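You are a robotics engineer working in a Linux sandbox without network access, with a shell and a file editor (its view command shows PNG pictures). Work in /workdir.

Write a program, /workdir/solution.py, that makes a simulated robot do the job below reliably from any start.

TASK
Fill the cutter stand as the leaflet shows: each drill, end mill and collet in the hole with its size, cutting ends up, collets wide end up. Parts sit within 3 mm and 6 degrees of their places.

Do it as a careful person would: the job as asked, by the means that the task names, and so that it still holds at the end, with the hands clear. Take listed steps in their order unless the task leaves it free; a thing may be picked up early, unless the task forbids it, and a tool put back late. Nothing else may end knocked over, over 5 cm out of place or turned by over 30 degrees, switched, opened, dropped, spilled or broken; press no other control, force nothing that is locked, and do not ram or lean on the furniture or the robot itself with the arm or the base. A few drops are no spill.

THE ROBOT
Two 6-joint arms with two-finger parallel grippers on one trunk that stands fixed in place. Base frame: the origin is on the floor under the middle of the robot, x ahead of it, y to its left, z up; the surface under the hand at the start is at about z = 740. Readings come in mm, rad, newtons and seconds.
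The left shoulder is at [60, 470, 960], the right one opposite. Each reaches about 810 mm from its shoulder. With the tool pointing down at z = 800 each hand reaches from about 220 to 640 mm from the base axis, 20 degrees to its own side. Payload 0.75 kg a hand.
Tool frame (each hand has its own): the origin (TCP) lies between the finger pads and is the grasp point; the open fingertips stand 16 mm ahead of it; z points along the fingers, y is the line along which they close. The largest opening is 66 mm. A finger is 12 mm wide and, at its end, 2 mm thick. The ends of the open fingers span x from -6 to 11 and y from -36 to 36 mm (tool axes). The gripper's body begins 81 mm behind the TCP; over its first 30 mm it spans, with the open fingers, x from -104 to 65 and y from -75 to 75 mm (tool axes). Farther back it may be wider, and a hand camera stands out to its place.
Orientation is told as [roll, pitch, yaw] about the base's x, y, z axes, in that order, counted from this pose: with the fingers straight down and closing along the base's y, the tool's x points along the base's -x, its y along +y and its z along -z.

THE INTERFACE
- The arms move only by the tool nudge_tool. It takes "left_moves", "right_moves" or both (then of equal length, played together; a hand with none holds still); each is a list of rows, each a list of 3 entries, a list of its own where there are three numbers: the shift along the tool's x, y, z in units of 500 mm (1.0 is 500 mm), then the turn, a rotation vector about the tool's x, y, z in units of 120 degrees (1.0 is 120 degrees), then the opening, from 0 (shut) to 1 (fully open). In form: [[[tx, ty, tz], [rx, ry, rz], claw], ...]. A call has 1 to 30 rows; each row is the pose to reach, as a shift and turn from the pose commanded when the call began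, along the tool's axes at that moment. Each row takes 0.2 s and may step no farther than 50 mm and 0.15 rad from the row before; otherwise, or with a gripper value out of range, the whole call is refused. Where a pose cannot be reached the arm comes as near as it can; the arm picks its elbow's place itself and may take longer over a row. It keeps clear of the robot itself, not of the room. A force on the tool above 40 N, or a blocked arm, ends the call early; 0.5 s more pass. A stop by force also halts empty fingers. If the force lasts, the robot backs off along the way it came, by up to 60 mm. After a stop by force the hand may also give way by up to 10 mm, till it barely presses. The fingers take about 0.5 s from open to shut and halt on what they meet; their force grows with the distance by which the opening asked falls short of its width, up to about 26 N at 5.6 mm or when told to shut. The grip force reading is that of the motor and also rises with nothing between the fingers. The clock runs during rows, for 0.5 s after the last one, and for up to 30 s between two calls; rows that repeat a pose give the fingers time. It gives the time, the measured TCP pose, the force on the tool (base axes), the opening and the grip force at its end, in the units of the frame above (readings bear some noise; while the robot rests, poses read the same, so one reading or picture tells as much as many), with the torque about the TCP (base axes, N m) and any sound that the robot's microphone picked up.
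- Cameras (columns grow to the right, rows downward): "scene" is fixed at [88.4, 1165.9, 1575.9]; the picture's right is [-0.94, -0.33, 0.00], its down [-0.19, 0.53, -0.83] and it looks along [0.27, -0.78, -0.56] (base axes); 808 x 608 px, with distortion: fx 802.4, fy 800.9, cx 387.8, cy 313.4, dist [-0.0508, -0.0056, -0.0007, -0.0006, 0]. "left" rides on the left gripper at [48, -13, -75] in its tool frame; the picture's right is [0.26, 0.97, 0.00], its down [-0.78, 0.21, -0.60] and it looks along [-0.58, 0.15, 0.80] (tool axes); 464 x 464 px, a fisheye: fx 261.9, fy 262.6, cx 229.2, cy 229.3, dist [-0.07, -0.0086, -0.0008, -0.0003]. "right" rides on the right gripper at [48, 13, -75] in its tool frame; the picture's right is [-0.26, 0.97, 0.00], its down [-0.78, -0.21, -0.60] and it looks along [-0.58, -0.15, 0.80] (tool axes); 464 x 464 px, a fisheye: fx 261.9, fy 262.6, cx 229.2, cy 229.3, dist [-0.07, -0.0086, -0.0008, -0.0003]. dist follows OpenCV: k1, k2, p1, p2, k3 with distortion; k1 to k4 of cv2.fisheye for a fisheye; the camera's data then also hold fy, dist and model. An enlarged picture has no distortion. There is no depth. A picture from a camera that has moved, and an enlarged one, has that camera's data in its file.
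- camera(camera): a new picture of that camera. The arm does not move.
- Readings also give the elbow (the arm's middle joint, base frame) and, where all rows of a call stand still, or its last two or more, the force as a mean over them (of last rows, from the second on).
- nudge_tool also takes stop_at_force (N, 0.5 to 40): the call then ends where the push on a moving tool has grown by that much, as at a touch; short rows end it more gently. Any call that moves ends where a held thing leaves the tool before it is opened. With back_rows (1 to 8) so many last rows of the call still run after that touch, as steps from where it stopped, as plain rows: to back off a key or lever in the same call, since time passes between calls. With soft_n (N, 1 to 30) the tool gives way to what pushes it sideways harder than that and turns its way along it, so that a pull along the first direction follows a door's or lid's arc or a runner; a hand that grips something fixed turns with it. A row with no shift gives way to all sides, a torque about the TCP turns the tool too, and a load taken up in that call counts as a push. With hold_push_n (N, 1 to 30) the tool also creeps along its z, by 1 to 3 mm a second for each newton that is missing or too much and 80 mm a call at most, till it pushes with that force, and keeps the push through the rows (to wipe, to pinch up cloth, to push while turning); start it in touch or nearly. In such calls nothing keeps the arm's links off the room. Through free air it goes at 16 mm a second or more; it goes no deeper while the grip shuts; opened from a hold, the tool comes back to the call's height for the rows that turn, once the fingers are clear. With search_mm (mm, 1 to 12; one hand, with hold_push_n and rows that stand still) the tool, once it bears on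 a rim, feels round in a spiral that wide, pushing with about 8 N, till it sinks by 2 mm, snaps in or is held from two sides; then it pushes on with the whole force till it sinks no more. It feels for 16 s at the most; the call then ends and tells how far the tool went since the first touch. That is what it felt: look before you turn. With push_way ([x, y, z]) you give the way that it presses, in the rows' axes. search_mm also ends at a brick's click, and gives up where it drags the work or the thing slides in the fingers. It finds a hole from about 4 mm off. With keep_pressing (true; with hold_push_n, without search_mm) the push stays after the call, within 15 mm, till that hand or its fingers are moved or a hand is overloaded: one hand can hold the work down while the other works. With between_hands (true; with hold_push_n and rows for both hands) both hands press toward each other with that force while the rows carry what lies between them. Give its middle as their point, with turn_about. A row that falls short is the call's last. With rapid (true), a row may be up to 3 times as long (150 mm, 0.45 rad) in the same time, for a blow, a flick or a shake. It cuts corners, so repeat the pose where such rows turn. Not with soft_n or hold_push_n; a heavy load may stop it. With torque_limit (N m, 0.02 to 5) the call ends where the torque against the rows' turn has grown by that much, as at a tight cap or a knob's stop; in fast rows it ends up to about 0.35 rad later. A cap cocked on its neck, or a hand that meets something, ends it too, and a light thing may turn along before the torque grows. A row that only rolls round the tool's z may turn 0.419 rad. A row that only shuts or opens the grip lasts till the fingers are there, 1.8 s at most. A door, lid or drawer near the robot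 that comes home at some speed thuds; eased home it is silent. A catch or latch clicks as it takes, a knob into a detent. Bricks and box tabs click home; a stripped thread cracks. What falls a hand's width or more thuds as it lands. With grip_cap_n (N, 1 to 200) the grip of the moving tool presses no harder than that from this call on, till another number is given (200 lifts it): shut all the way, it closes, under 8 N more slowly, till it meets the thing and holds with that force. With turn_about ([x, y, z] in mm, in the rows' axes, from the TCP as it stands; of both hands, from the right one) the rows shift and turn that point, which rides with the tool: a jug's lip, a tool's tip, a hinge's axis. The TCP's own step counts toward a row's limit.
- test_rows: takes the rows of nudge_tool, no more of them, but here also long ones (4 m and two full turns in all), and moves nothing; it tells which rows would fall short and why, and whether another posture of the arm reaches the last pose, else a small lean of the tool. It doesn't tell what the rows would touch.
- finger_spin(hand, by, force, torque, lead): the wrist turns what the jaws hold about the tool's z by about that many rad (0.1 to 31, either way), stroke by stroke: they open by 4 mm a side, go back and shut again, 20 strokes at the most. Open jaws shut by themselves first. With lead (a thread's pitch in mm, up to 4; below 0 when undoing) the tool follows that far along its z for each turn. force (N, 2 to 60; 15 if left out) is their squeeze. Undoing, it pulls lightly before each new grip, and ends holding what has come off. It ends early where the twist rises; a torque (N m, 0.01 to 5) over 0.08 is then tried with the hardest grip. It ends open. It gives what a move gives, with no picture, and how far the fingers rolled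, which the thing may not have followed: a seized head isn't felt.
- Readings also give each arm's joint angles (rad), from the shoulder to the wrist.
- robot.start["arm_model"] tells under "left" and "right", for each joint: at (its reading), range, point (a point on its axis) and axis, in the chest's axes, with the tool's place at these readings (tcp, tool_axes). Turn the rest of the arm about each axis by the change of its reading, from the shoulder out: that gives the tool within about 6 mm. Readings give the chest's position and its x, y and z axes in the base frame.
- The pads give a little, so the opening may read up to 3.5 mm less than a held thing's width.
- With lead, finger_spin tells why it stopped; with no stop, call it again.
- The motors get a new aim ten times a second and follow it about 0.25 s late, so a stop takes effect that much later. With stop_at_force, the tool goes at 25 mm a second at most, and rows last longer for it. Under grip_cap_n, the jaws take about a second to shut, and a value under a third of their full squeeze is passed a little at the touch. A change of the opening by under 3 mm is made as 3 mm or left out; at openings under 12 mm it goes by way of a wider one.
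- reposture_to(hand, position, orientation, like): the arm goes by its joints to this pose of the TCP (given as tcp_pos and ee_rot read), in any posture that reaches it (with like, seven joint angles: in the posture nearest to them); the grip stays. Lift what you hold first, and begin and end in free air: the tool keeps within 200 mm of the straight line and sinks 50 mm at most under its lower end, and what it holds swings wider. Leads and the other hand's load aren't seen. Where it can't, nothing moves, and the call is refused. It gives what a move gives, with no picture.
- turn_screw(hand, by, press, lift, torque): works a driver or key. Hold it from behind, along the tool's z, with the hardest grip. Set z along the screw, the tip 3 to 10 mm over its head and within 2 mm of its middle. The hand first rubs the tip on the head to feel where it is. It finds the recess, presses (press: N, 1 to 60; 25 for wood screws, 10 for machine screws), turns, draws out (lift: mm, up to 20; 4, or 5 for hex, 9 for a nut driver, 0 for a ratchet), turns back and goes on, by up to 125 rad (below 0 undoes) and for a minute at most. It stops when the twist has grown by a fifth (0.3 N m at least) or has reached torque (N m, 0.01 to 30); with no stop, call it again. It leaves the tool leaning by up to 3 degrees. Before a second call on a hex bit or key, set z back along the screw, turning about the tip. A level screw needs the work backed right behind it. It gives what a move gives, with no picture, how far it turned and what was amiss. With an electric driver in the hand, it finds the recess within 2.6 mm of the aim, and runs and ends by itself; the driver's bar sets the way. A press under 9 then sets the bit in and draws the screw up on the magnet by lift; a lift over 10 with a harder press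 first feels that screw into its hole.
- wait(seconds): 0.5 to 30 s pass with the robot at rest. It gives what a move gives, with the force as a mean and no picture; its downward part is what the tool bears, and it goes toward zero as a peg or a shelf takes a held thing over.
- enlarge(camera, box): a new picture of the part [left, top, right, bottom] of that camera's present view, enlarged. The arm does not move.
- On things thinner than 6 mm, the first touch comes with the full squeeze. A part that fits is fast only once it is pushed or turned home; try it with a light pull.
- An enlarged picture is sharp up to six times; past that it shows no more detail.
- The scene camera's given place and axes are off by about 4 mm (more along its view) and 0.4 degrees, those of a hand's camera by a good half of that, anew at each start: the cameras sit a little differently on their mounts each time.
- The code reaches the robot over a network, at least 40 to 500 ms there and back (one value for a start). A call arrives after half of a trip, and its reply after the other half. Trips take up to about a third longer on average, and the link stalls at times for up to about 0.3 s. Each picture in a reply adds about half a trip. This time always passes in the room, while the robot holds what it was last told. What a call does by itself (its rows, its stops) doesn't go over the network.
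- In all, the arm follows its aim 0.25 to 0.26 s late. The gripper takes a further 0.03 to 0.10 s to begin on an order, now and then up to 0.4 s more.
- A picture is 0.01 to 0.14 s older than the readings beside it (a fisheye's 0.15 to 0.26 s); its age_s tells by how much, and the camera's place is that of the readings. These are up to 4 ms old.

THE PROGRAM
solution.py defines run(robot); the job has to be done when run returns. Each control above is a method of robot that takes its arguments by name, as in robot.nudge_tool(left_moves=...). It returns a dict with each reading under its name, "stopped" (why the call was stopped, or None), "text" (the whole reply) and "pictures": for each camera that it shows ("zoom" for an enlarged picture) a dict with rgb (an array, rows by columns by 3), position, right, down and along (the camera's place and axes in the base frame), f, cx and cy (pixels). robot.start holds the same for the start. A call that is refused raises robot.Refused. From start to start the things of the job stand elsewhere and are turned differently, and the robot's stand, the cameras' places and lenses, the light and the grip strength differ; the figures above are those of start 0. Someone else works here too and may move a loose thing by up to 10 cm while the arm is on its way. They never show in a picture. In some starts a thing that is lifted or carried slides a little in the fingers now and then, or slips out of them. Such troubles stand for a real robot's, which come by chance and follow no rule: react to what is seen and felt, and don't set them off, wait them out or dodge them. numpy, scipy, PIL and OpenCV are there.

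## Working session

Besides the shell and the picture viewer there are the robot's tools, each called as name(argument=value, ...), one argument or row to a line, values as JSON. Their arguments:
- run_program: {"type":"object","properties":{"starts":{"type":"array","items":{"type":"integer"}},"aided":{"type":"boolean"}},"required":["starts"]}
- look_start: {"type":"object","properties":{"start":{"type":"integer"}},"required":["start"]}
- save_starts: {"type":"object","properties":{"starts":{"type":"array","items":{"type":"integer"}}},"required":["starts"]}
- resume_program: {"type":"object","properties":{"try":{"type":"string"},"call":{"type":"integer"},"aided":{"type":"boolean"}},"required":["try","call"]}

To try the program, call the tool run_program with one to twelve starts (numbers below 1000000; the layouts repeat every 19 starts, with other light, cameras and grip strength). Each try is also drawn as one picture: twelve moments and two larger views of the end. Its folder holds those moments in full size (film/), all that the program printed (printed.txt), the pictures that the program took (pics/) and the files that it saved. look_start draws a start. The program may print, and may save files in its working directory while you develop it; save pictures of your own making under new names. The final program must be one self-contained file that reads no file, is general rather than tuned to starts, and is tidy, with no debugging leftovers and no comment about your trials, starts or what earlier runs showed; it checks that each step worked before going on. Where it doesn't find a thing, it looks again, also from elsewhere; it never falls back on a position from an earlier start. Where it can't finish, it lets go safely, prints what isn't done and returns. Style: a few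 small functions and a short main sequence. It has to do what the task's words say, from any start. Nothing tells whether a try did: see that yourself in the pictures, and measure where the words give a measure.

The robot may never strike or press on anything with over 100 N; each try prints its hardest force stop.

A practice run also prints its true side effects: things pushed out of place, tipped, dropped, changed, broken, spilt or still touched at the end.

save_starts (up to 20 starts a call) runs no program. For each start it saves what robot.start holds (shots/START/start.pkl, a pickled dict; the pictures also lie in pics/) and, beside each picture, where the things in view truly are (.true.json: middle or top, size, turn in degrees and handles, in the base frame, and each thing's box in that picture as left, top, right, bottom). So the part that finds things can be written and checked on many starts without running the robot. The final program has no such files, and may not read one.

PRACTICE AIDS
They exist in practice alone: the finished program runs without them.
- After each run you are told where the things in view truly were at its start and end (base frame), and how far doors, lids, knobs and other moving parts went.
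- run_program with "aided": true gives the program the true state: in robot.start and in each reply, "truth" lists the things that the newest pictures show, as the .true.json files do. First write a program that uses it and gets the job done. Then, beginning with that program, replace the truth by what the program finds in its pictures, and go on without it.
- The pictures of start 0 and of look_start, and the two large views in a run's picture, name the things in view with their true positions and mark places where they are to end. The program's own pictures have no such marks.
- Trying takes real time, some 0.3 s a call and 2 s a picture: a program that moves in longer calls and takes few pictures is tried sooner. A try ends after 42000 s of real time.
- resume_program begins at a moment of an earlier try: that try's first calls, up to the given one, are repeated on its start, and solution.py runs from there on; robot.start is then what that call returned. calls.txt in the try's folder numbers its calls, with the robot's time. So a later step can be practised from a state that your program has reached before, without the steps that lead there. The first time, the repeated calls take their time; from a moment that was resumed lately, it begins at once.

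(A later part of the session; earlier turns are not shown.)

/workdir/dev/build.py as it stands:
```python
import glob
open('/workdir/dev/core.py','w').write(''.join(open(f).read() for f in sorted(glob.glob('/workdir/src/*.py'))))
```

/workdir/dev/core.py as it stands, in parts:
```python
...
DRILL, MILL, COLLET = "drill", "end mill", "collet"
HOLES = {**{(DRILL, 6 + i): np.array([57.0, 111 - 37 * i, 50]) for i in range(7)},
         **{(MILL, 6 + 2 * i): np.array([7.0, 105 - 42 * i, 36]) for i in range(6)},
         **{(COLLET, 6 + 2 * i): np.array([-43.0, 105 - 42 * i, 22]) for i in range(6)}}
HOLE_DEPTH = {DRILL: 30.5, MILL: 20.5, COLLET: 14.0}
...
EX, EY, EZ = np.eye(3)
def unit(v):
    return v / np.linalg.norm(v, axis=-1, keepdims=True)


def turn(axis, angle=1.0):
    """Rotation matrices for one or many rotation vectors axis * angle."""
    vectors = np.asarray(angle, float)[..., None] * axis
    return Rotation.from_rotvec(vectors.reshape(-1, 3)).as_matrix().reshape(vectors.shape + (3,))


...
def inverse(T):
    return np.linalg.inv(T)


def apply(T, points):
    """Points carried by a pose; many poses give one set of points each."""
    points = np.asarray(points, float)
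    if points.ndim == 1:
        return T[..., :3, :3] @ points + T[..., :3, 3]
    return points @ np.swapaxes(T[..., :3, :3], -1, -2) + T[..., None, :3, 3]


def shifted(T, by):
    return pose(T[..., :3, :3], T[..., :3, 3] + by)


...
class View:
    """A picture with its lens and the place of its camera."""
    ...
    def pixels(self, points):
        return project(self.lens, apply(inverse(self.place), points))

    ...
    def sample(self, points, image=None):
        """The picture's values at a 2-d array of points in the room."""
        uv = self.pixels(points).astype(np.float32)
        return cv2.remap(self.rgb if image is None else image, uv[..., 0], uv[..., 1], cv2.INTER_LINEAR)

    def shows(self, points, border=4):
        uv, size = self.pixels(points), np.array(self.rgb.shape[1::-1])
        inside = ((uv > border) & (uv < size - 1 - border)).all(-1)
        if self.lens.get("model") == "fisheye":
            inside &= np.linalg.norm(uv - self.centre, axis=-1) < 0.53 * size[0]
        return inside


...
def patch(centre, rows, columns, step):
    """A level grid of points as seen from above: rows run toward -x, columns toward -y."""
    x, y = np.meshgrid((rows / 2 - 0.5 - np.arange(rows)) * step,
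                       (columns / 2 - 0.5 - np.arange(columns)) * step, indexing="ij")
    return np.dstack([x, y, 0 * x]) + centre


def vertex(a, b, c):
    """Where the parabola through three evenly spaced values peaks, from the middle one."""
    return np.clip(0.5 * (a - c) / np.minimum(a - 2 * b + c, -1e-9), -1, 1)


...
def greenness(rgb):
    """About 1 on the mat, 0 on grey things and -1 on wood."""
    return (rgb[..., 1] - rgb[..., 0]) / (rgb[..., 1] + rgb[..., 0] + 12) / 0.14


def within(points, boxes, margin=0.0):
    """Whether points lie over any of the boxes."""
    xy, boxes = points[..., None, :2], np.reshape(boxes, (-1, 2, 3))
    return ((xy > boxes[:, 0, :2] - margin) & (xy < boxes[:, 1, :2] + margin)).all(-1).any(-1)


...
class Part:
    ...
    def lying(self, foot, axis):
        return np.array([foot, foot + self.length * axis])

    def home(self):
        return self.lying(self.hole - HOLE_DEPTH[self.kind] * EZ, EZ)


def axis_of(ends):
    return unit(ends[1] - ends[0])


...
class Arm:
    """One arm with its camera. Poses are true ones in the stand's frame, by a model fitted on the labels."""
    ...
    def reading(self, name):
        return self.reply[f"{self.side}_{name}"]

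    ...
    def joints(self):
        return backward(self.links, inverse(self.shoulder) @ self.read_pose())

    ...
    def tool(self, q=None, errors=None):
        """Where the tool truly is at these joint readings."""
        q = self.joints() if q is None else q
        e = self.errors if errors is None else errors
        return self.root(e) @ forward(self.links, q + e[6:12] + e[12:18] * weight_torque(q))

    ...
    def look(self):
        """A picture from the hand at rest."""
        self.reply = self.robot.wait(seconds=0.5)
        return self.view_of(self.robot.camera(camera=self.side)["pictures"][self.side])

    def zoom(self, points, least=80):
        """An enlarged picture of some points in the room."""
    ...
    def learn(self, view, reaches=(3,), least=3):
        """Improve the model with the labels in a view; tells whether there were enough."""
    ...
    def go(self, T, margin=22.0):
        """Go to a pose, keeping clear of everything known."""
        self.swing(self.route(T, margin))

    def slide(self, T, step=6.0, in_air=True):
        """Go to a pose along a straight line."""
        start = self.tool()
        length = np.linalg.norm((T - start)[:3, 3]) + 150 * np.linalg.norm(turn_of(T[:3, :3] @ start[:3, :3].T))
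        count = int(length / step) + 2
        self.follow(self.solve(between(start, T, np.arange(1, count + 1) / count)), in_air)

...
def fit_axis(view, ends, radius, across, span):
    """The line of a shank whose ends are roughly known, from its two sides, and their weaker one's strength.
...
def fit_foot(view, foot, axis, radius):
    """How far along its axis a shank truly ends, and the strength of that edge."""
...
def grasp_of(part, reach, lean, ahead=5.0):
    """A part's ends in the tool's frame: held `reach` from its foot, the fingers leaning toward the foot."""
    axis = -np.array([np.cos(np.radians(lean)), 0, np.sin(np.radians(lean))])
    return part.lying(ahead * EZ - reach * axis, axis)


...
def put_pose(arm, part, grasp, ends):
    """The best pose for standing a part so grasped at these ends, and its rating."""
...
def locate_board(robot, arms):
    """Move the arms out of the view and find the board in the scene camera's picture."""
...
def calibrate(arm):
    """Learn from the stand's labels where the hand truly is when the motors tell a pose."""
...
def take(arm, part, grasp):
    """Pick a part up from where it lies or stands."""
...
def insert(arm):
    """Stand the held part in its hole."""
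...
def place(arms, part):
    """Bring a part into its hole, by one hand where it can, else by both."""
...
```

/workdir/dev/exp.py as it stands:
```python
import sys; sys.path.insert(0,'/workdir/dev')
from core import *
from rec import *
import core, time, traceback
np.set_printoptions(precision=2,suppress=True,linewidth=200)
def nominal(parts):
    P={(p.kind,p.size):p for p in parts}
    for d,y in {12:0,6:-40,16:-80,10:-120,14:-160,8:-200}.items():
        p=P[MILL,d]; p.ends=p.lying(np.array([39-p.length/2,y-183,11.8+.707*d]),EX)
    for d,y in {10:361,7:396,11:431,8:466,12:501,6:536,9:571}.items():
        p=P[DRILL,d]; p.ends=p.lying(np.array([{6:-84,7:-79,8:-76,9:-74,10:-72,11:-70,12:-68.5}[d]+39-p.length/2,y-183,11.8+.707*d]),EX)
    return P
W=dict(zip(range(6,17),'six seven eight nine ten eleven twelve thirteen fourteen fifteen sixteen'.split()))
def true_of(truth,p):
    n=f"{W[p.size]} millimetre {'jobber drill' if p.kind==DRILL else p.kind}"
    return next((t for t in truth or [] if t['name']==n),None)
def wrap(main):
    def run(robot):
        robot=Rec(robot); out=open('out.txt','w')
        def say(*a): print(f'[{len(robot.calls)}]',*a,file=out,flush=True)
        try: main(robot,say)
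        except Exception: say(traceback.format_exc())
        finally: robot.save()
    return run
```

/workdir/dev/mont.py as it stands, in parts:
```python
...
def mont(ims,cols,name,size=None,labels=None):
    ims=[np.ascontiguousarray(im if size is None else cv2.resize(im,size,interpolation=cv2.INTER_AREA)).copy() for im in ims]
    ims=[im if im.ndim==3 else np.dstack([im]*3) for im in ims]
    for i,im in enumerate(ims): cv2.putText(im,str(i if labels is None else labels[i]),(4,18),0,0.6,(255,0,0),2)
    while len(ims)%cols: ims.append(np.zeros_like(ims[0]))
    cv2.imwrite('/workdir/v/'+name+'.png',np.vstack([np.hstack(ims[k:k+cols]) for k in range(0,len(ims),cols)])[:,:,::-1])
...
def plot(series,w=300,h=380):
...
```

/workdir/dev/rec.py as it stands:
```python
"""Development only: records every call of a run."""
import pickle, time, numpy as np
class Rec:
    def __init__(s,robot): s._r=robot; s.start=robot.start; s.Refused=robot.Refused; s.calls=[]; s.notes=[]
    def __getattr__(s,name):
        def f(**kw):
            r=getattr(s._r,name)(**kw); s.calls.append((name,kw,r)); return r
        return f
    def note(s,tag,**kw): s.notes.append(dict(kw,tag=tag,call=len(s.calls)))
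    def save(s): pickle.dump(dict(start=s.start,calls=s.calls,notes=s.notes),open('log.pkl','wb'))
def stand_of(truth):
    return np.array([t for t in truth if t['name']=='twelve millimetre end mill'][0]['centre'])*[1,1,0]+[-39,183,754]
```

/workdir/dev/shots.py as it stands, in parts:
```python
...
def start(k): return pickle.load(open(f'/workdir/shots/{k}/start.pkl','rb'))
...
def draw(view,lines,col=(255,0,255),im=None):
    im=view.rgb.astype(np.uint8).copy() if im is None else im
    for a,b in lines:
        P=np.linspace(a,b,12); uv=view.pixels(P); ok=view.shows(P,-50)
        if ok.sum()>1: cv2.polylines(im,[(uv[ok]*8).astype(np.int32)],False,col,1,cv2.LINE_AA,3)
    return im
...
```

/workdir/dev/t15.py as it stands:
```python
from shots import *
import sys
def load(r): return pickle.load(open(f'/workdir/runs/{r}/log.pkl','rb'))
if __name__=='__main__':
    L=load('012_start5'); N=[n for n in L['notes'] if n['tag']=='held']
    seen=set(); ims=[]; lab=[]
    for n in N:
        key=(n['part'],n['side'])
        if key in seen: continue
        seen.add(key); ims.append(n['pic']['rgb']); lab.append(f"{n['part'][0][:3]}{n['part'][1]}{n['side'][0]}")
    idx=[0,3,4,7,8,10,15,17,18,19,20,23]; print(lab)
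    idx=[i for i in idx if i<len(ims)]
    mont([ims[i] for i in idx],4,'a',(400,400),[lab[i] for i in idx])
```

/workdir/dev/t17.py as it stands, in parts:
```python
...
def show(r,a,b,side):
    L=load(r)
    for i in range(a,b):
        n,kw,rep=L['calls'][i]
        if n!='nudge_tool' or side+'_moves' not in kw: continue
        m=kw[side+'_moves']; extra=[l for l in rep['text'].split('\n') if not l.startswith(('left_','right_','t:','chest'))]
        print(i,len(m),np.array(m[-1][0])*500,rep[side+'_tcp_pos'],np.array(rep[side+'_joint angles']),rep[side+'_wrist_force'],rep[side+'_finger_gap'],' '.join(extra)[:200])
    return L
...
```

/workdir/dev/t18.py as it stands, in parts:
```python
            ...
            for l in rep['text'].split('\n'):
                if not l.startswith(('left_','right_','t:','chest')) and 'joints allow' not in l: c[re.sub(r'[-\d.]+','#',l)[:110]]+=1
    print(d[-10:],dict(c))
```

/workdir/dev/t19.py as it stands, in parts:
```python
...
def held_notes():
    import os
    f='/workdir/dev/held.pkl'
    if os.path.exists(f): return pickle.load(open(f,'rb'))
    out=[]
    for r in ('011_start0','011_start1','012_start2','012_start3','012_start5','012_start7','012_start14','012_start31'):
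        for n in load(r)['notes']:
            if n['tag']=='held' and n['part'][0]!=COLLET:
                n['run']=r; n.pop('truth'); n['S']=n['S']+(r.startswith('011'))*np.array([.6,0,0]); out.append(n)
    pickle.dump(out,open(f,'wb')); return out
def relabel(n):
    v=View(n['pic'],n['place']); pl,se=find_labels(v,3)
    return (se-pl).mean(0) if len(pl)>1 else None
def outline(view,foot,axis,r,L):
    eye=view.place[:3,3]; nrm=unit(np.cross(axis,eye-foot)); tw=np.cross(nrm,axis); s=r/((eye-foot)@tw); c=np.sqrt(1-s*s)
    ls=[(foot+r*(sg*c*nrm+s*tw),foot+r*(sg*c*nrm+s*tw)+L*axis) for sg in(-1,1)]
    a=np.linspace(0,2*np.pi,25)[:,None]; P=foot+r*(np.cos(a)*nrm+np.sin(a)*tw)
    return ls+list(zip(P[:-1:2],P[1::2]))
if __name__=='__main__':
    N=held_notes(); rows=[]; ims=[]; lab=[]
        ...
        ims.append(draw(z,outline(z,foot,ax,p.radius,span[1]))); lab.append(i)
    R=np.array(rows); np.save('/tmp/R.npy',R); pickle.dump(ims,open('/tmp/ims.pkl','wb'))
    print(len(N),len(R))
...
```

View /workdir/v/a.png

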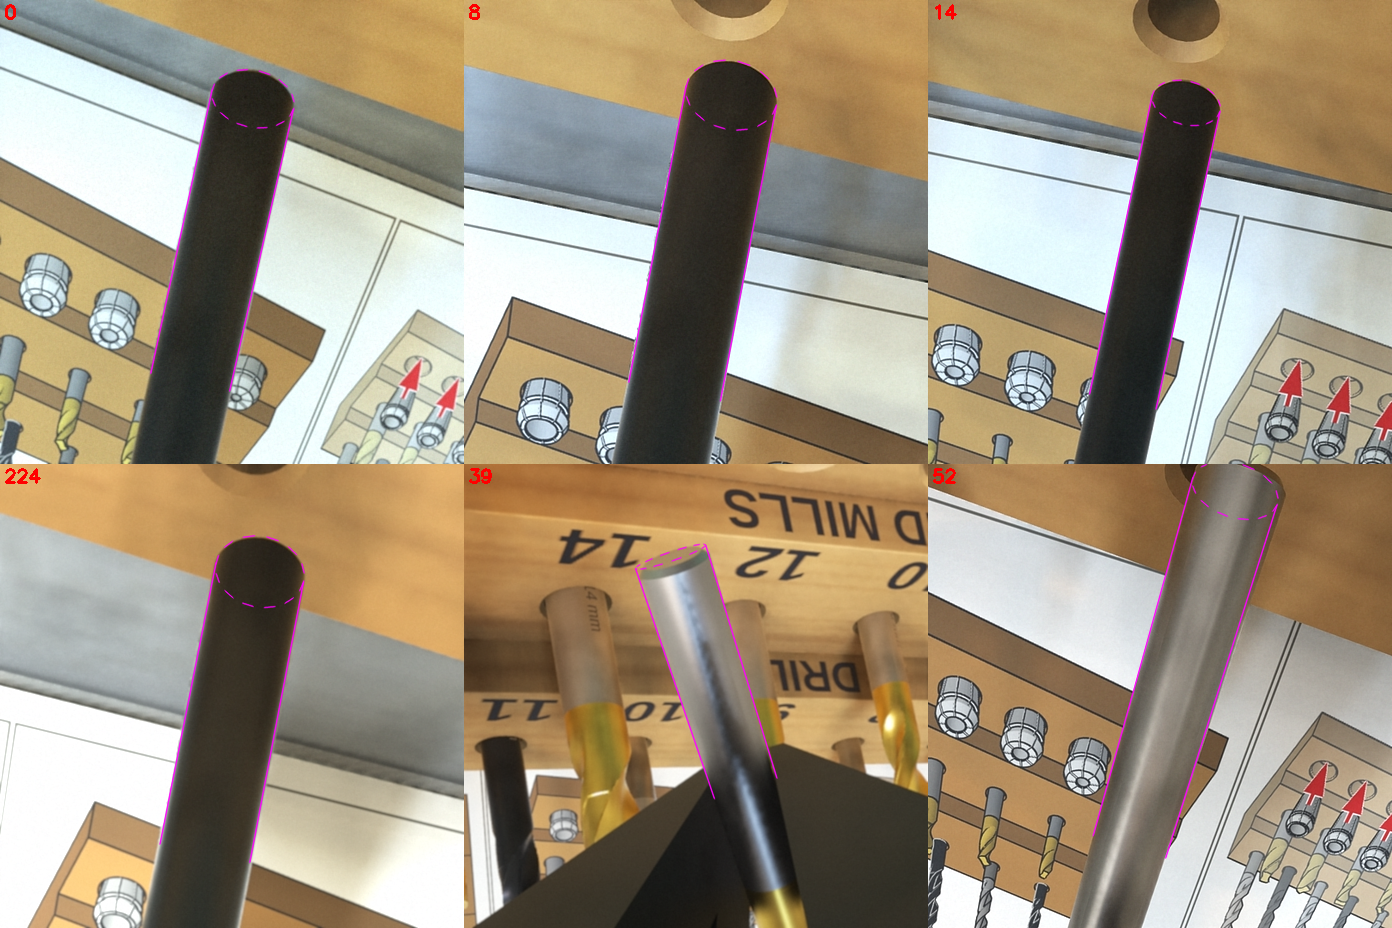

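```bash
cd /workdir/dev && cat > t21.py <<'E'
from t19 import *
N=held_notes(); ims=[]; lab=[]
for i in [int(a) for a in sys.argv[1:]]:
    n=N[i]; p=Part(*n['part']); z=View(n['zoom'],n['zplace']); T=z.place@inverse(n['eye']); e=apply(T,n['grasp'])
    foot,ax,s,x=fit_axis(z,e,p.radius,T[:3,1],(3,30)); d,fs=fit_foot(z,foot,ax,p.radius); foot=foot+d*ax
    side=unit(np.cross(ax,z.place[:3,3]-foot)); t=np.arange(-.8,.8,.04)
    for sg in (-1,1):
        S=[]
        for a in (4,14,26):
            pr=z.sample(foot+np.linspace(a-1,a+1,20)[:,None,None]*ax+(sg*(p.radius+t))[:,None]*side).mean(0); S.append((t,pr[:,1]))
        ims.append(plot(S,250,260)); lab.append(f'{i} {p.size}')
mont(ims,6,'a',None,lab)
E
python3 t21.py 0 224 9 15 3 45 25 38 130
```

```text
(no output)
```

View /workdir/v/a.png

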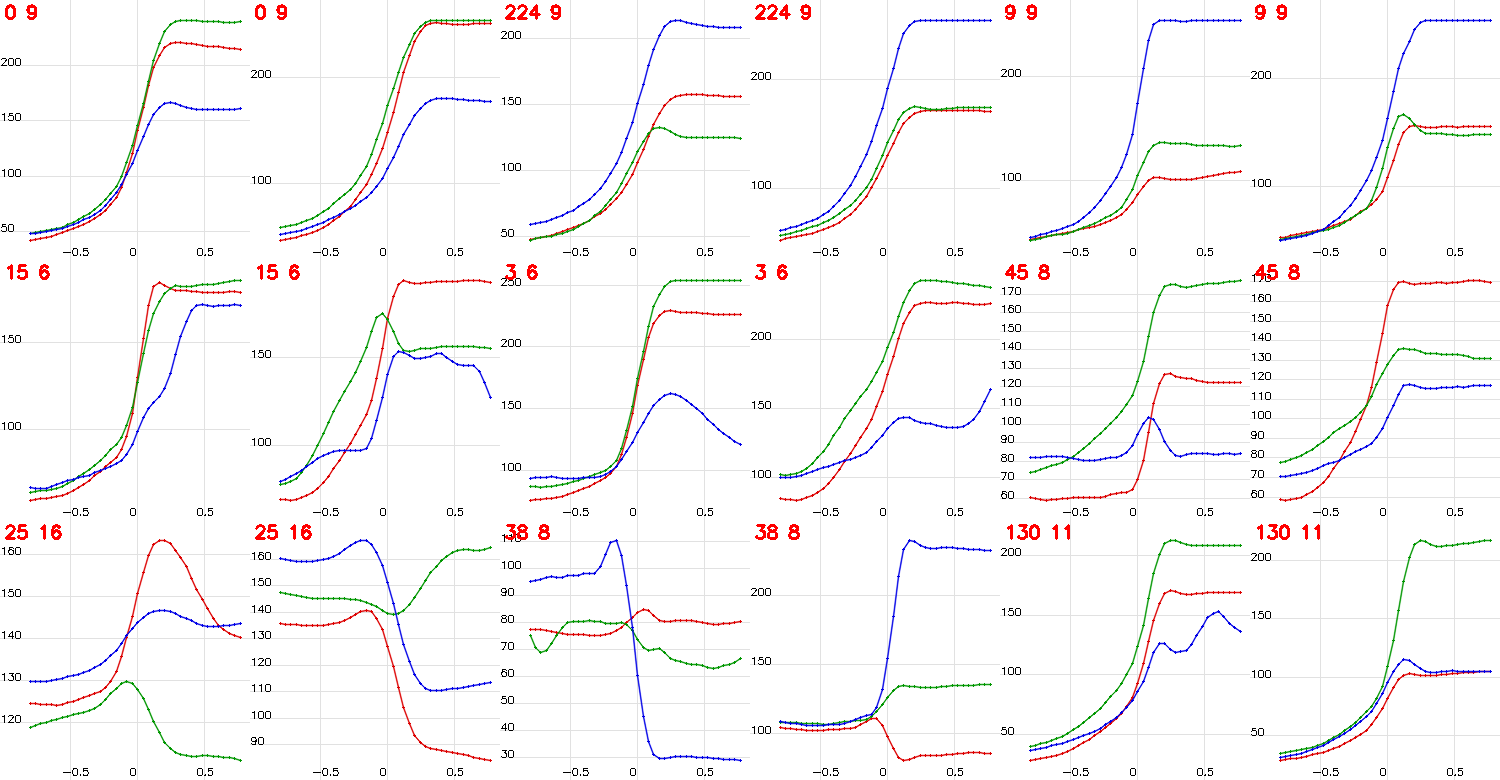

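```bash
cd /workdir && cat > dev/exp_search.py <<'E'
import sys; sys.path.insert(0,'/workdir/dev')
from exp import *
def main(robot,say):
    parts=[Part(*k) for k in HOLES]; L,R=arms=[Arm(robot,s,parts) for s in('left','right')]; L.other,R.other=R,L
    S=stand_of(robot.start['truth'])+[.6,0,0]; locate_board(robot,arms); P=nominal(parts); calibrate(L)
    core.check_place=lambda a,p:None
    def extra(): return ' | '.join(l for l in L.reply['text'].split('\n') if not l.startswith(('left_','right_','t:','chest')) and 'joints allow' not in l)[:200]
    def measure(p):
        v=L.look(); t=true_of(robot.calls[-1][2].get('truth'),p); L.learn(v,(3,),2); T=L.tool(); e=apply(T,L.grasp)
        z=L.zoom(np.array([e[0]+a*axis_of(e)+b*w for a in(-5,30) for b in(-9,9) for w in(EX,EY)]))
        foot,ax,s,x=fit_axis(z,e,p.radius,T[:3,1],(3,30)); d,fs=fit_foot(z,foot,ax,p.radius); foot=foot+d*ax
        L.grasp=apply(inverse(T),p.lying(foot,ax)); return '%.1f'%np.degrees(np.arctan2(-axis_of(L.grasp)[2],-axis_of(L.grasp)[0])),t and t['tilt'],foot-e[0]
    for d,reach in ((9,44),(6,44)):
        p=P[DRILL,d]; take(L,p,grasp_of(p,reach,32)); D=HOLE_DEPTH[DRILL]
        for off,kw in [((0,0),0),((2.5,0),0),((-2.5,0),0),((0,2.5),0),((0,-2.5),0),((3,2),0),((-3,-2),0),((-2,3),0),((2,-3),0)]:
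            H,sc=put_pose(L,p,L.grasp,p.home())
            if sc<0: say('infeasible'); break
            L.go(shifted(H,(D+12)*EZ)); m=measure(p); H=put_pose(L,p,L.grasp,p.home())[0]
            o=off[0]*unit(np.cross(H[:3,1],EZ))+off[1]*H[:3,1]; L.slide(shifted(H,(D+8)*EZ+o),3); L.slide(shifted(H,(D+2.5)*EZ+o),3)
            a=apply(L.tool(),L.grasp[0])-p.hole; t0=L.reply['t']
            L.reply=robot.nudge_tool(left_moves=[[[0,0,0],[0,0,0],0]]*5,hold_push_n=8,search_mm=5,push_way=list(-L.tool()[2,:3]))
            b=apply(L.tool(),L.grasp[0])-p.hole; say(p,m,'off',off,a,'->',b,'%.0fs'%(L.reply['t']-t0),L.reading('wrist_force'),L.reply['stopped'],extra())
            L.command=L.joints()-L.lag[:,0]; L.lag_doubt[:,0,0]+=.01**2
            L.slide(shifted(L.tool(),(14-b[2])*EZ),4,in_air=False); L.slide(shifted(L.tool(),15*EZ)); L.slide(shifted(L.tool(),-6*EZ)); L.slide(shifted(L.tool(),10*EZ))
        core.check_grasp=lambda a:say(measure(p))
        insert(L)
run=wrap(main)
E
cp dev/exp_search.py solution.py
```

```text
(no output)
```

run_program(
  starts=[5],
  aided=true,
)

```text
start 5: the program ran to its end; ended at 266 s after 86 calls; force stops 0; side effects: new drill is still touched; picture: runs/013_start5/film.png
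truly, at the start (base frame, mm): six millimetre collet middle [380.0, -260.0, 771.0], turned -90.0 degrees; eight millimetre collet middle [445.0, -195.0, 771.0], turned -90.0 degrees; ten millimetre collet middle [380.0, -130.0, 771.0], turned -90.0 degrees; twelve millimetre collet middle [467.0, -310.0, 771.0], turned 6.0 degrees; fourteen millimetre collet middle [415.0, -84.0, 771.0], turned 167.0 degrees; sixteen millimetre collet middle [380.0, -195.0, 771.0], turned -90.0 degrees; six millimetre end mill middle [548.0, -143.0, 770.0], turned -90.0 degrees; eight millimetre end mill middle [548.0, -303.0, 772.0], turned -90.0 degrees; ten millimetre end mill middle [548.0, -223.0, 773.0], turned -90.0 degrees; twelve millimetre end mill middle [548.0, -103.0, 774.0], turned -90.0 degrees; fourteen millimetre end mill middle [548.0, -263.0, 776.0], turned -90.0 degrees; sixteen millimetre end mill middle [548.0, -183.0, 777.0], turned -90.0 degrees; six millimetre jobber drill middle [464.0, 433.0, 770.0], turned -90.0 degrees; seven millimetre jobber drill middle [469.0, 293.0, 771.0], turned -90.0 degrees; eight millimetre jobber drill middle [472.0, 363.0, 772.0], turned -90.0 degrees; nine millimetre jobber drill middle [474.0, 468.0, 772.0], turned -90.0 degrees
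truly, at the end (base frame, mm): six millimetre collet middle [380.0, -260.0, 771.0], turned -90.0 degrees; eight millimetre collet middle [445.0, -195.0, 771.0], turned -90.0 degrees; ten millimetre collet middle [380.0, -130.0, 771.0], turned -90.0 degrees; twelve millimetre collet middle [467.0, -310.0, 771.0], turned 6.0 degrees; fourteen millimetre collet middle [415.0, -84.0, 771.0], turned 167.0 degrees; sixteen millimetre collet middle [380.0, -195.0, 771.0], turned -90.0 degrees; six millimetre end mill middle [548.0, -143.0, 770.0], turned -90.0 degrees; eight millimetre end mill middle [548.0, -303.0, 772.0], turned -90.0 degrees; ten millimetre end mill middle [548.0, -223.0, 773.0], turned -90.0 degrees; twelve millimetre end mill middle [548.0, -103.0, 774.0], turned -90.0 degrees; fourteen millimetre end mill middle [548.0, -263.0, 776.0], turned -90.0 degrees; sixteen millimetre end mill middle [548.0, -183.0, 777.0], turned -90.0 degrees; six millimetre jobber drill middle [464.0, 433.0, 770.0], turned -90.0 degrees; seven millimetre jobber drill middle [469.0, 293.0, 771.0], turned -90.0 degrees; eight millimetre jobber drill middle [472.0, 363.0, 772.0], turned -90.0 degrees; nine millimetre jobber drill middle [539.0, 93.0, 835.0], turned -89.0 degrees
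```

```bash
cd /workdir && cut -c1-330 runs/013_start5/out.txt | tail -40
```

```text
[49] 9 mm drill ('34.7', 0, array([ 2.49, -0.31, -0.6 ])) off (0, 0) [0.32 0.85 0.93] -> [  1.27  -0.15 -30.96] 7s [-3.9, 4.6, 1.0] stopped in row 5 (left hand): it sank and bears again, or is held from two sides; the commanded pose is now the measured one the left tool went since the first touch: [-1.1, -0.2, -14.6] | stopped i
[60] 9 mm drill ('38.2', 1, array([ 2.75, -0.27, -0.03])) off (2.5, 0) [ 2.17 -0.36  2.66] -> [ 5.48 -5.61 -3.67] 18s [8.4, -4.9, 9.1] None the left tool went since the first touch: [-2.1, -2.6, -3.2]
[71] 9 mm drill ('41.9', 35, array([ 1.04, -0.98, -9.8 ])) off (-2.5, 0) [-4.51 -0.36 -0.1 ] -> [  6.35 -10.05 -45.11] 21s [-8.7, 8.2, 10.0] None the left tool went since the first touch: [3.8, -8.1, -0.1]
[82] 9 mm drill ('44.2', 63, array([-0.92,  1.24, 10.98])) off (0, 2.5) [0.02 2.03 4.  ] -> [  5.64  -1.84 -34.12] 20s [11.1, -11.0, 6.9] None the left tool went since the first touch: [-0.5, 0.6, -0.2]
[86] Traceback (most recent call last):
  File "/workdir/dev/exp.py", line 21, in run
    try: main(robot,say)
         ~~~~^^^^^^^^^^^
  File "solution.py", line 18, in main
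    L.go(shifted(H,(D+12)*EZ)); m=measure(p); H=put_pose(L,p,L.grasp,p.home())[0]
    ~~~~^^^^^^^^^^^^^^^^^^^^^^
  File "/workdir/dev/core.py", line 620, in go
    self.swing(self.route(T, margin))
               ~~~~~~~~~~^^^^^^^^^^^
  File "/workdir/dev/core.py", line 552, in route
    raise Trouble(f"the {self.side} arm finds no free way")
core.Trouble: the left arm finds no free way
```

```bash
cd /workdir && cat > src/45_outline.py <<'E'


# ---------------------------------------------------------------- a cutter in the fingers

def edge_strength(profiles, step):
    """How sharply the colour changes along each profile (rows by samples by colours), from 0 to 1."""
    slope = np.linalg.norm(np.gradient(profiles, axis=1), axis=2) / step
    return slope / (slope + 6)


def straight_edges(view, line, side, across, pixel):
    """The straight edges beside a line of points: each one's offsets at the line's ends, and its strength."""
    step = across[1] - across[0]
    strip = view.sample(line[:, None] + across[:, None] * side)
    strength = edge_strength(strip.reshape(len(line) // 5, 5, -1, 3).mean(1), step / pixel)
    share, slants = np.linspace(-0.5, 0.5, len(strength)), np.arange(-0.8, 0.8, step / np.ptp(across) * 2) * np.ptp(across) / 2
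    votes = np.mean([np.interp(across + s * slants[:, None], across, row, 0, 0) for s, row in zip(share, strength)], 0)
    peaks = np.argwhere(votes[1:-1, 1:-1] == cv2.dilate(votes, np.ones((9, 5)))[1:-1, 1:-1]) + 1
    edges = []
    for i, j in peaks[np.argsort(-votes[tuple(peaks.T)])[:12]]:
        middle = across[j] + step * vertex(*votes[i, j - 1:j + 2])
        slant = slants[i] + step * vertex(*votes[i - 1:i + 2, j])
        edges.append((middle + slant * share[[0, -1]], votes[i, j]))
    return edges


def rim_points(eye, ends, radius, angles):
    """Points on that part of a foot's rim which stands out against the background."""
    axis = axis_of(ends)
    side = unit(np.cross(axis, eye - ends[0]))
    outer = np.cross(side, axis) * np.sign((eye - ends[0]) @ axis)
    angles = np.radians(angles)[:, None]
    return ends[0] + (radius - 0.15) * (np.cos(angles) * outer + np.sin(angles) * side)


class ShankFit:
    """Finds a held cutter in the tool's frame, from its shank's outline and from where it was thought to be."""

    def __init__(self, ends, radius, spread):
        self.prior, self.radius, self.spread = ends, radius, np.array(spread)
        self.reach = (5 * EZ - ends[0]) @ axis_of(ends)
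        self.x = np.zeros(5)  # in spreads: shift and lean across the pads; shift, swivel and slide along them
        self.cues = []

    def ends(self, x=None):
        across, lean, shift, swivel, slide = (self.x if x is None else x) * self.spread
        axis = axis_of(self.prior)
        pivot, normal = self.prior[0] + self.reach * axis, np.cross(axis, EY)
        R = turn(swivel * EY + lean * normal)
        return (self.prior + slide * axis - pivot) @ R.T + pivot + across * EY + shift * normal

    def misfit(self, x):
        return np.concatenate([x[:2], x[2:] / (1 + x[2:] ** 2 / 4) ** 0.25] + [cue(x) for cue in self.cues])

    def add(self, cue):
        self.cues.append(cue)
        self.x = least_squares(self.misfit, self.x).x

    def use_sides(self, view, length, leeway):
        """Take in the shank's two sides, sought within leeway (mm); tells the weaker one's strength."""
        eye, ends = view.place[:3, 3], self.ends()
        axis = axis_of(ends)
        side = unit(np.cross(axis, eye - ends[0]))
        line = ends[0] + np.linspace(2, length, 100)[:, None] * axis
        pixel = 1 / np.linalg.norm(view.pixels(line[50] + side) - view.pixels(line[50]))

        def offsets(x):
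            ends = self.ends(x)
            normal = unit(np.cross(axis_of(ends), eye - ends[0]))
            toward = np.cross(normal, axis_of(ends))
            sine = self.radius / ((eye - ends[0]) @ toward)
            planes = [normal * np.sqrt(1 - sine**2) + sign * sine * toward for sign in (-1, 1)]
            return np.concatenate([(eye - line[[2, -3]]) @ n / (side @ n) for n in planes])

        def errors(expected, seen):
            miss = (expected - seen).reshape(2, 2)
            width = miss[1] - miss[0] - WIDTH_BIAS * pixel
            return np.append(miss.mean(0) / 0.4, [width.mean() / WIDTH_SD, (width[1] - width[0]) / WIDTH_SD]) / pixel

        across = np.arange(-leeway, leeway, 0.4 * pixel)
        left, right = (straight_edges(view, line, side, across + sign * self.radius, pixel) for sign in (-1, 1))
        expected = offsets(self.x)
        slopes = np.array([errors(offsets(self.x + d), offsets(self.x - d)) for d in np.eye(5) / 2]).T
        weight = np.linalg.inv(np.eye(4) + 4 * slopes @ slopes.T)

        def worth(pair):
            miss = errors(expected, np.append(pair[0][0], pair[1][0]))
            return pair[0][1] + pair[1][1] - 0.04 * miss @ weight @ miss

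        (a, first), (b, second) = max(((a, b) for a in left for b in right), key=worth)
        self.add(lambda x: errors(offsets(x), np.append(a, b)))
        return min(first, second)

    def use_foot(self, view, leeway):
        """Take in the foot's rim, sought within leeway (mm); tells its strength."""
        eye, axis = view.place[:3, 3], axis_of(self.ends())
        rim = rim_points(eye, self.ends(), self.radius, np.linspace(-60, 60, 25))
        pixel = 1 / np.linalg.norm(view.pixels(rim[12] + axis) - view.pixels(rim[12]))
        along = np.arange(-leeway, leeway, 0.3 * pixel)
        strength = edge_strength(view.sample(rim[:, None] + along[:, None] * axis), 0.3).mean(0)
        best = (strength - 0.15 * (along / leeway) ** 2).argmax()
        ray = unit(rim[12] + along[best] * axis - eye)
        normal = unit(axis - (axis @ ray) * ray)
        self.add(lambda x: (rim_points(eye, self.ends(x), self.radius, [0]) - eye) @ normal / (0.1 + 0.3 * pixel))
        return strength[best]

WIDTH_BIAS,WIDTH_SD=0.5,1.0
E
python3 dev/build.py; cat > dev/t22.py <<'E'
from t19 import *
import core
def run(N,spread,use_zoom=True,draw_=False):
    rows=[]; ims={}
    for i,n in enumerate(N):
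        p=Part(*n['part']); z=View(n['zoom'],n['eye']); v=View(n['pic'],n['eye']); T=n['zplace']@inverse(n['eye']); t=n['true']
        if 'sh' not in n: n['sh']=relabel(n)
        e=apply(T,n['grasp'])
        if not t or n['sh'] is None or abs(np.degrees(np.arccos(axis_of(e)[2]))-t['tilt'])>12: continue
        F=ShankFit(n['grasp'],p.radius,spread); ln=min(30,F.reach-9)
        s=F.use_sides(v,ln,4.5); f=F.use_foot(v,12); c=F.ends()
        if use_zoom: F.cues=[]; s=F.use_sides(z,ln,1.5); f=F.use_foot(z,2.5)
        e=apply(T,F.ends())-n['sh']; ax=axis_of(e); look=unit(np.cross(ax,T[:3,1]))
        a0=axis_of(apply(T,n['grasp'])); tl=np.radians(t['tilt']); 
        # true axis: the prior's if the tilts agree, else swivelled about the pads' normal
        sw=np.radians(np.arange(-30,30,.25)); A=turn(T[:3,1],sw)@a0; bad=np.maximum(np.abs(np.degrees(np.arccos(A[:,2]))-t['tilt'])-.8,0)+.05*np.degrees(np.arccos(np.clip(A@ax,-1,1)))*(t['tilt']>1)+.02*np.abs(np.degrees(sw))
        at=A[bad.argmin()]; E=e[0]-(np.array(t['centre'])-n['S']-p.length/2*at)
        rows.append((i,p.size,p.kind==DRILL,n['side']=='left',E@T[:3,1],E@look,E@ax,np.degrees(np.cross(at,ax)@T[:3,1]),s,f,np.degrees(sw[bad.argmin()]),(apply(T,n['grasp'][0])-n['sh']-e[0]+E)@look))
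        if draw_: ims[i]=draw(z,outline(z,F.ends()[0],axis_of(F.ends()),p.radius,ln))
    if draw_: pickle.dump(ims,open('/tmp/ims.pkl','wb'))
    return np.array(rows)
def rep(R):
    for nm,m in (('black',(R[:,2]==1)&(R[:,1]%2==1)),('silver',(R[:,2]==1)&(R[:,1]%2==0)),('mill<10',(R[:,2]==0)&(R[:,3]==1)&(R[:,1]<10)),('mill',(R[:,2]==0)&(R[:,3]==1)&(R[:,1]>=10)),('right',R[:,3]==0)):
        for sub,mm in (('still',np.abs(R[:,10])<1),('swiv',np.abs(R[:,10])>=1)):
            k=m&mm
            if k.sum(): print(' ',nm,sub,k.sum(),'mean',R[k,4:8].mean(0),'sd',R[k,4:8].std(0),'min s',R[k,8:10].min(0),'prior %.1f %.1f'%(R[k,11].mean(),R[k,11].std()))
if __name__=='__main__':
    N=held_notes()
    for b,sd,sp in ((.5,1,[1.2,.015,1.3,.03,1.5]),(1,1,[1.2,.015,1.3,.03,1.5])):
        core.WIDTH_BIAS,core.WIDTH_SD=b,sd; print(b,sd,sp); R=run(N,sp,True,True); rep(R)
    print(R[np.abs(R[:,4:7]).max(1)>2.5])
E
cd dev; time python3 t22.py
```

```text
0.5 1 [1.2, 0.015, 1.3, 0.03, 1.5]
  black still 41 mean [ 0.06  0.01 -0.03  0.23] sd [0.43 0.66 0.71 0.57] min s [0.82 0.29] prior 0.1 0.8
  black swiv 5 mean [ 0.24 -0.47 -0.55 -0.67] sd [0.35 0.28 0.13 0.53] min s [0.82 0.65] prior -2.3 0.5
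  silver still 15 mean [0.04 0.44 0.36 0.1 ] sd [0.36 0.54 0.79 0.52] min s [0.65 0.28] prior 0.4 0.6
  silver swiv 7 mean [ 0.31  0.08 -0.44 -0.73] sd [0.47 0.34 0.3  0.46] min s [0.76 0.69] prior -4.8 3.7
  mill<10 still 11 mean [-0.12  1.57  0.55  0.98] sd [0.3  0.89 0.9  1.  ] min s [0.54 0.38] prior -0.0 1.1
  mill<10 swiv 8 mean [0.29 1.36 0.45 0.31] sd [0.32 1.14 0.81 3.77] min s [0.49 0.27] prior -3.3 2.8
  mill still 34 mean [0.05 1.36 0.85 0.98] sd [0.45 0.7  0.41 0.72] min s [0.63 0.6 ] prior -0.3 1.0
  mill swiv 6 mean [0.31 0.82 0.29 0.25] sd [0.39 0.37 0.57 0.69] min s [0.67 0.67] prior -2.4 0.9
  right still 27 mean [ 0.57  0.91 -0.42  0.22] sd [1.02 1.05 0.8  0.38] min s [0.44 0.53] prior 0.1 1.1
  right swiv 1 mean [ 0.7   2.01 -0.89  0.08] sd [0. 0. 0. 0.] min s [0.86 0.92] prior 0.8 0.0
1 1 [1.2, 0.015, 1.3, 0.03, 1.5]
  black still 41 mean [0.01 0.37 0.22 0.34] sd [0.42 0.67 0.69 0.62] min s [0.84 0.28] prior 0.1 0.8
  black swiv 5 mean [ 0.18 -0.16 -0.48 -0.67] sd [0.37 0.4  0.33 0.48] min s [0.83 0.67] prior -2.3 0.5
  silver still 15 mean [-0.04  0.91  0.5   0.31] sd [0.37 0.5  0.58 0.52] min s [0.65 0.29] prior 0.4 0.6
  silver swiv 7 mean [ 0.23  0.49 -0.18 -0.86] sd [0.47 0.32 0.32 0.59] min s [0.78 0.67] prior -4.9 3.7
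  mill<10 still 11 mean [-0.18  2.07  0.71  1.14] sd [0.31 0.71 0.99 0.66] min s [0.57 0.34] prior -0.0 1.1
  mill<10 swiv 8 mean [ 0.14  1.41  0.99 -0.8 ] sd [0.28 0.61 0.27 1.36] min s [0.64 0.62] prior -4.6 2.0
  mill still 34 mean [0.01 1.73 1.13 1.14] sd [0.43 0.76 0.45 0.76] min s [0.62 0.58] prior -0.3 1.0
  mill swiv 6 mean [ 0.26  0.86  0.53 -0.17] sd [0.41 0.85 0.52 0.4 ] min s [0.68 0.66] prior -2.8 0.3
  right still 27 mean [ 0.47  1.66 -0.6   0.28] sd [0.83 3.06 1.1  0.62] min s [0.4  0.53] prior 0.1 1.1
  right swiv 1 mean [ 0.76  2.29 -1.   -0.04] sd [0. 0. 0. 0.] min s [0.87 0.92] prior 0.8 0.0
[[ 39.     6.     0.     0.    -0.59  16.49  -2.52  -0.63   0.42   0.53  -0.5    0.16]
 [ 41.     9.     1.     1.     0.53   0.02   3.26   0.24   0.91   0.28   0.     0.39]
 [ 79.    16.     0.     0.     2.18   2.96   0.41  -0.06   0.92   0.93   0.25   1.8 ]
 [ 81.    14.     0.     0.    -0.23   2.69   1.99   0.97   0.74   0.71   0.     0.99]
 [ 87.    10.     0.     1.    -0.01   2.53   1.14   1.92   0.76   0.7    0.     0.14]
 [ 88.    10.     0.     1.     0.22   3.01   1.37   2.27   0.71   0.7   -0.25   0.34]
 [142.    12.     0.     1.     0.24   2.97   1.14   0.84   0.63   0.63  -0.25   2.45]
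 [150.     8.     0.     1.    -0.27   2.76   1.89   1.17   0.74   0.6    0.     1.24]
 [152.     6.     0.     1.     0.47   2.92   0.92   0.85   0.67   0.76   0.     1.65]
 [181.    16.     0.     1.    -0.15   2.5    1.68   1.52   0.78   0.75   0.    -0.45]
 [211.    10.     0.     1.    -0.1    2.57   0.82   3.45   0.69   0.76   0.    -1.47]
 [212.     8.     0.     0.     3.36   0.24  -3.02   0.18   0.4    0.53   0.     0.94]
 [213.     8.     0.     1.    -0.1    2.89  -1.66   1.5    0.69   0.38   0.     1.16]]
real	0m11.113s
user	0m10.711s
sys	0m0.493s
```

```bash
cd /workdir/dev && cat > t23.py <<'E'
from t15 import *
L=load('012_start3'); N=L['notes']; S=[n for n in N if n['tag']=='survey']; P=[n for n in N if n['tag']=='pre']
L=load('012_start5'); P2=[n for n in L['notes'] if n['tag']=='pre' and n['part'][0]==COLLET]
ims=[n['pic']['rgb'] for n in [S[0],S[1],S[3],S[5],S[6],S[7],P[1],P[8],P[12],P2[0]]]+[P2[0]['zoom']['rgb'],P2[5]['zoom']['rgb']]
mont(ims,4,'a',(400,400))
E
python3 t23.py
```

```text
(no output)
```

View /workdir/v/a.png

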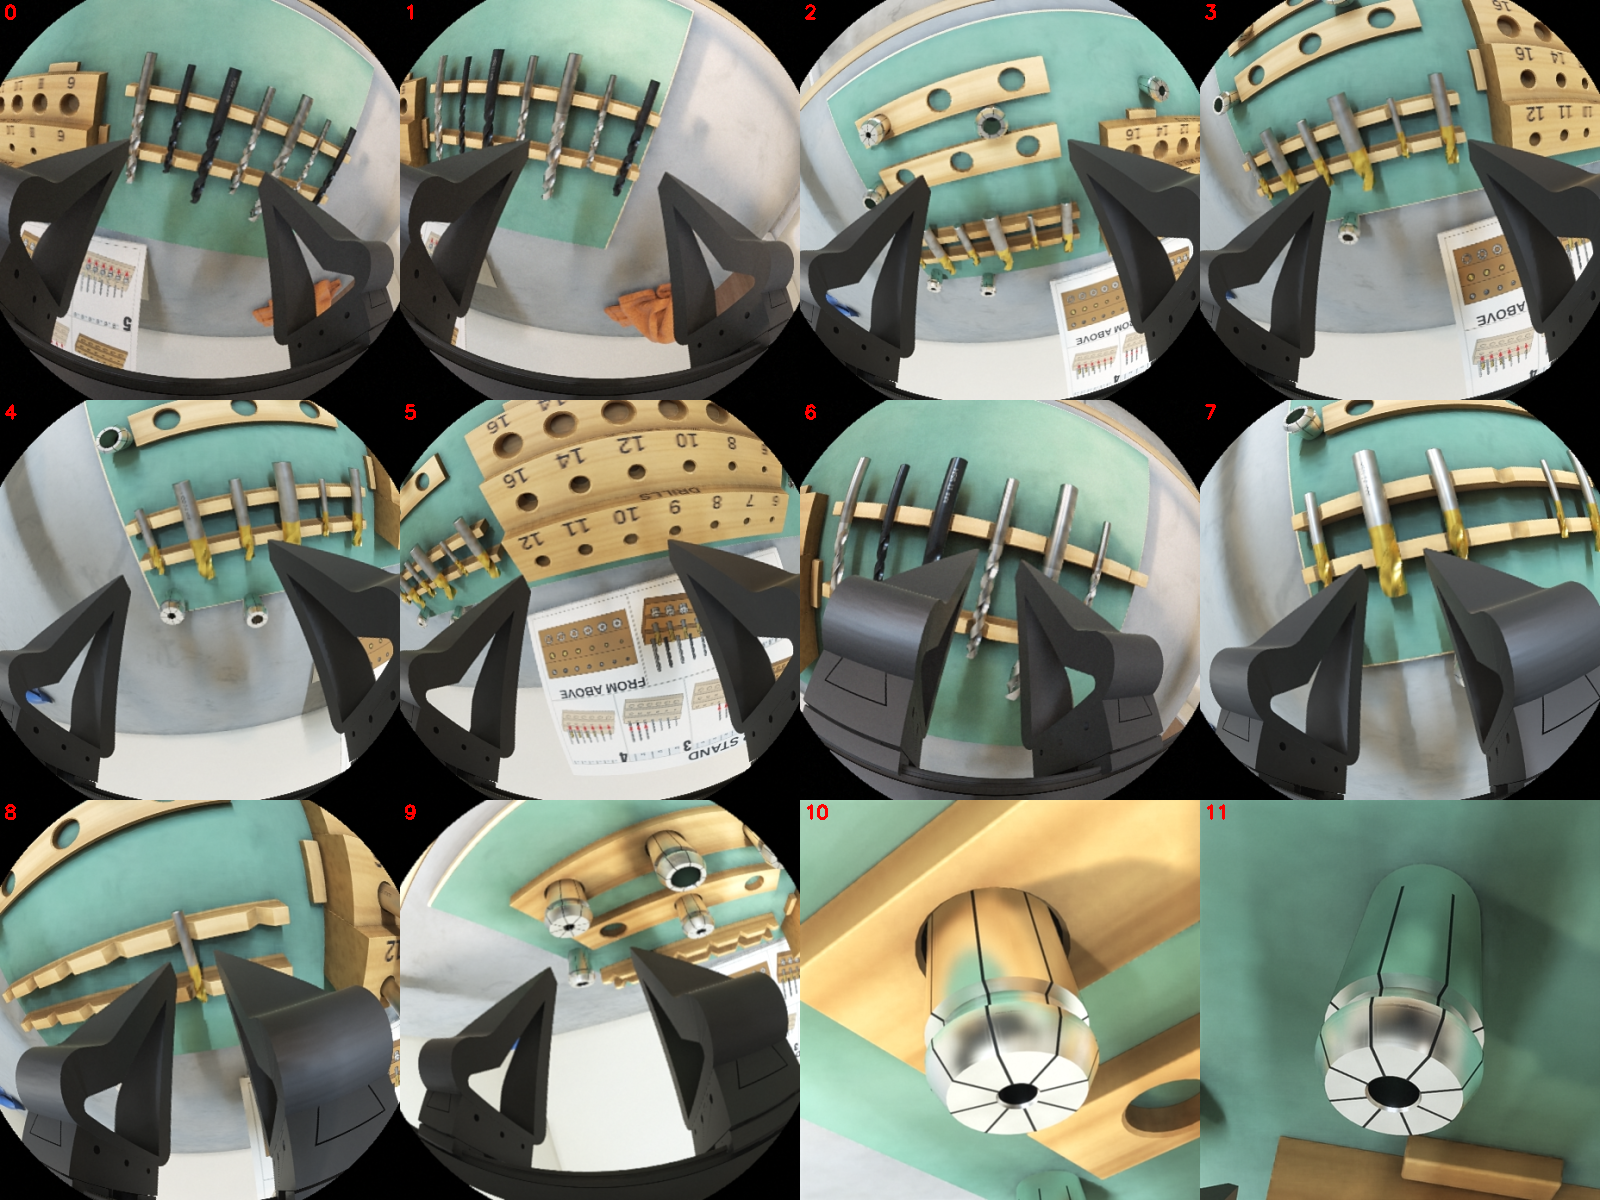

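```bash
cd /workdir/dev && cat > t24.py <<'E'
from t15 import *
import sys,os
np.set_printoptions(precision=2,suppress=True,linewidth=200)
RUNS=('011_start0','011_start1','012_start2','012_start3','012_start5','012_start7','012_start14','012_start31')
def notes(tags=('survey','pre','done')):
    f='/workdir/dev/surv.pkl'
    if not os.path.exists(f):
        out=[]
        for r in RUNS:
            L=load(r)
            for n in L['notes']:
                if n['tag'] in('survey','pre','done'): n['run']=r; n['truth0']=L['start']['truth']; n['S']=n['S']+(r.startswith('011'))*np.array([.6,0,0]); out.append(n)
        pickle.dump(out,open(f,'wb'))
    return [n for n in pickle.load(open(f,'rb')) if n['tag'] in tags]
def foreign(view,grid):
    rgb=cv2.GaussianBlur(view.sample(grid),(0,0),.7)+4; ok=view.shows(grid)&within(grid,MAT,-5)
    uv=np.log(rgb[...,1:]/rgb[...,:2]); g=greenness(rgb)
    mat,wood=np.median(uv[ok&(g>.45)],0),np.median(uv[ok&(g<-.6)],0); lum=np.median(rgb[ok&(g>.45)][:,1])
    n=unit(mat-wood)[::-1]*[-1,1]; d=(uv-mat)@n
    print(mat,wood,-mat@n,lum)
    return rgb,d/(-mat@n),rgb[...,1]/lum
if __name__=='__main__':
    N=notes(('survey',)); ims=[]
    for i in (0,5,16,21,33,37,48,61):
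        n=N[i]; v=View(n['pic'],n['place']); c=[-35,250,14] if i%8<2 else [10,-260,14]
        grid=patch(c,250,300,.8); rgb,d,l=foreign(v,grid)
        ims+=[np.clip(rgb,0,255).astype(np.uint8),np.clip(np.dstack([d*200,-d*120,(.6-l)*600]),0,255).astype(np.uint8)]
    mont(ims,4,'a')
E
python3 t24.py
```

```text
[ 0.36 -0.05] [-0.2  -0.46] 0.2514382654540712 192.32043
[ 0.3  -0.12] [-0.23 -0.46] 0.2657805958982964 158.17377
[ 0.32 -0.06] [-0.22 -0.41] 0.2232761002871424 164.27905
[ 0.33 -0.08] [-0.21 -0.42] 0.23916038314785748 166.77905
[ 0.3  -0.08] [-0.22 -0.48] 0.24394820849217513 175.90323
[ 0.26 -0.09] [-0.22 -0.46] 0.23274159552180862 189.22083
[ 0.34 -0.05] [-0.2  -0.41] 0.22955211606557535 193.34229
[ 0.33 -0.09] [-0.21 -0.43] 0.25179207337129306 156.04686
```

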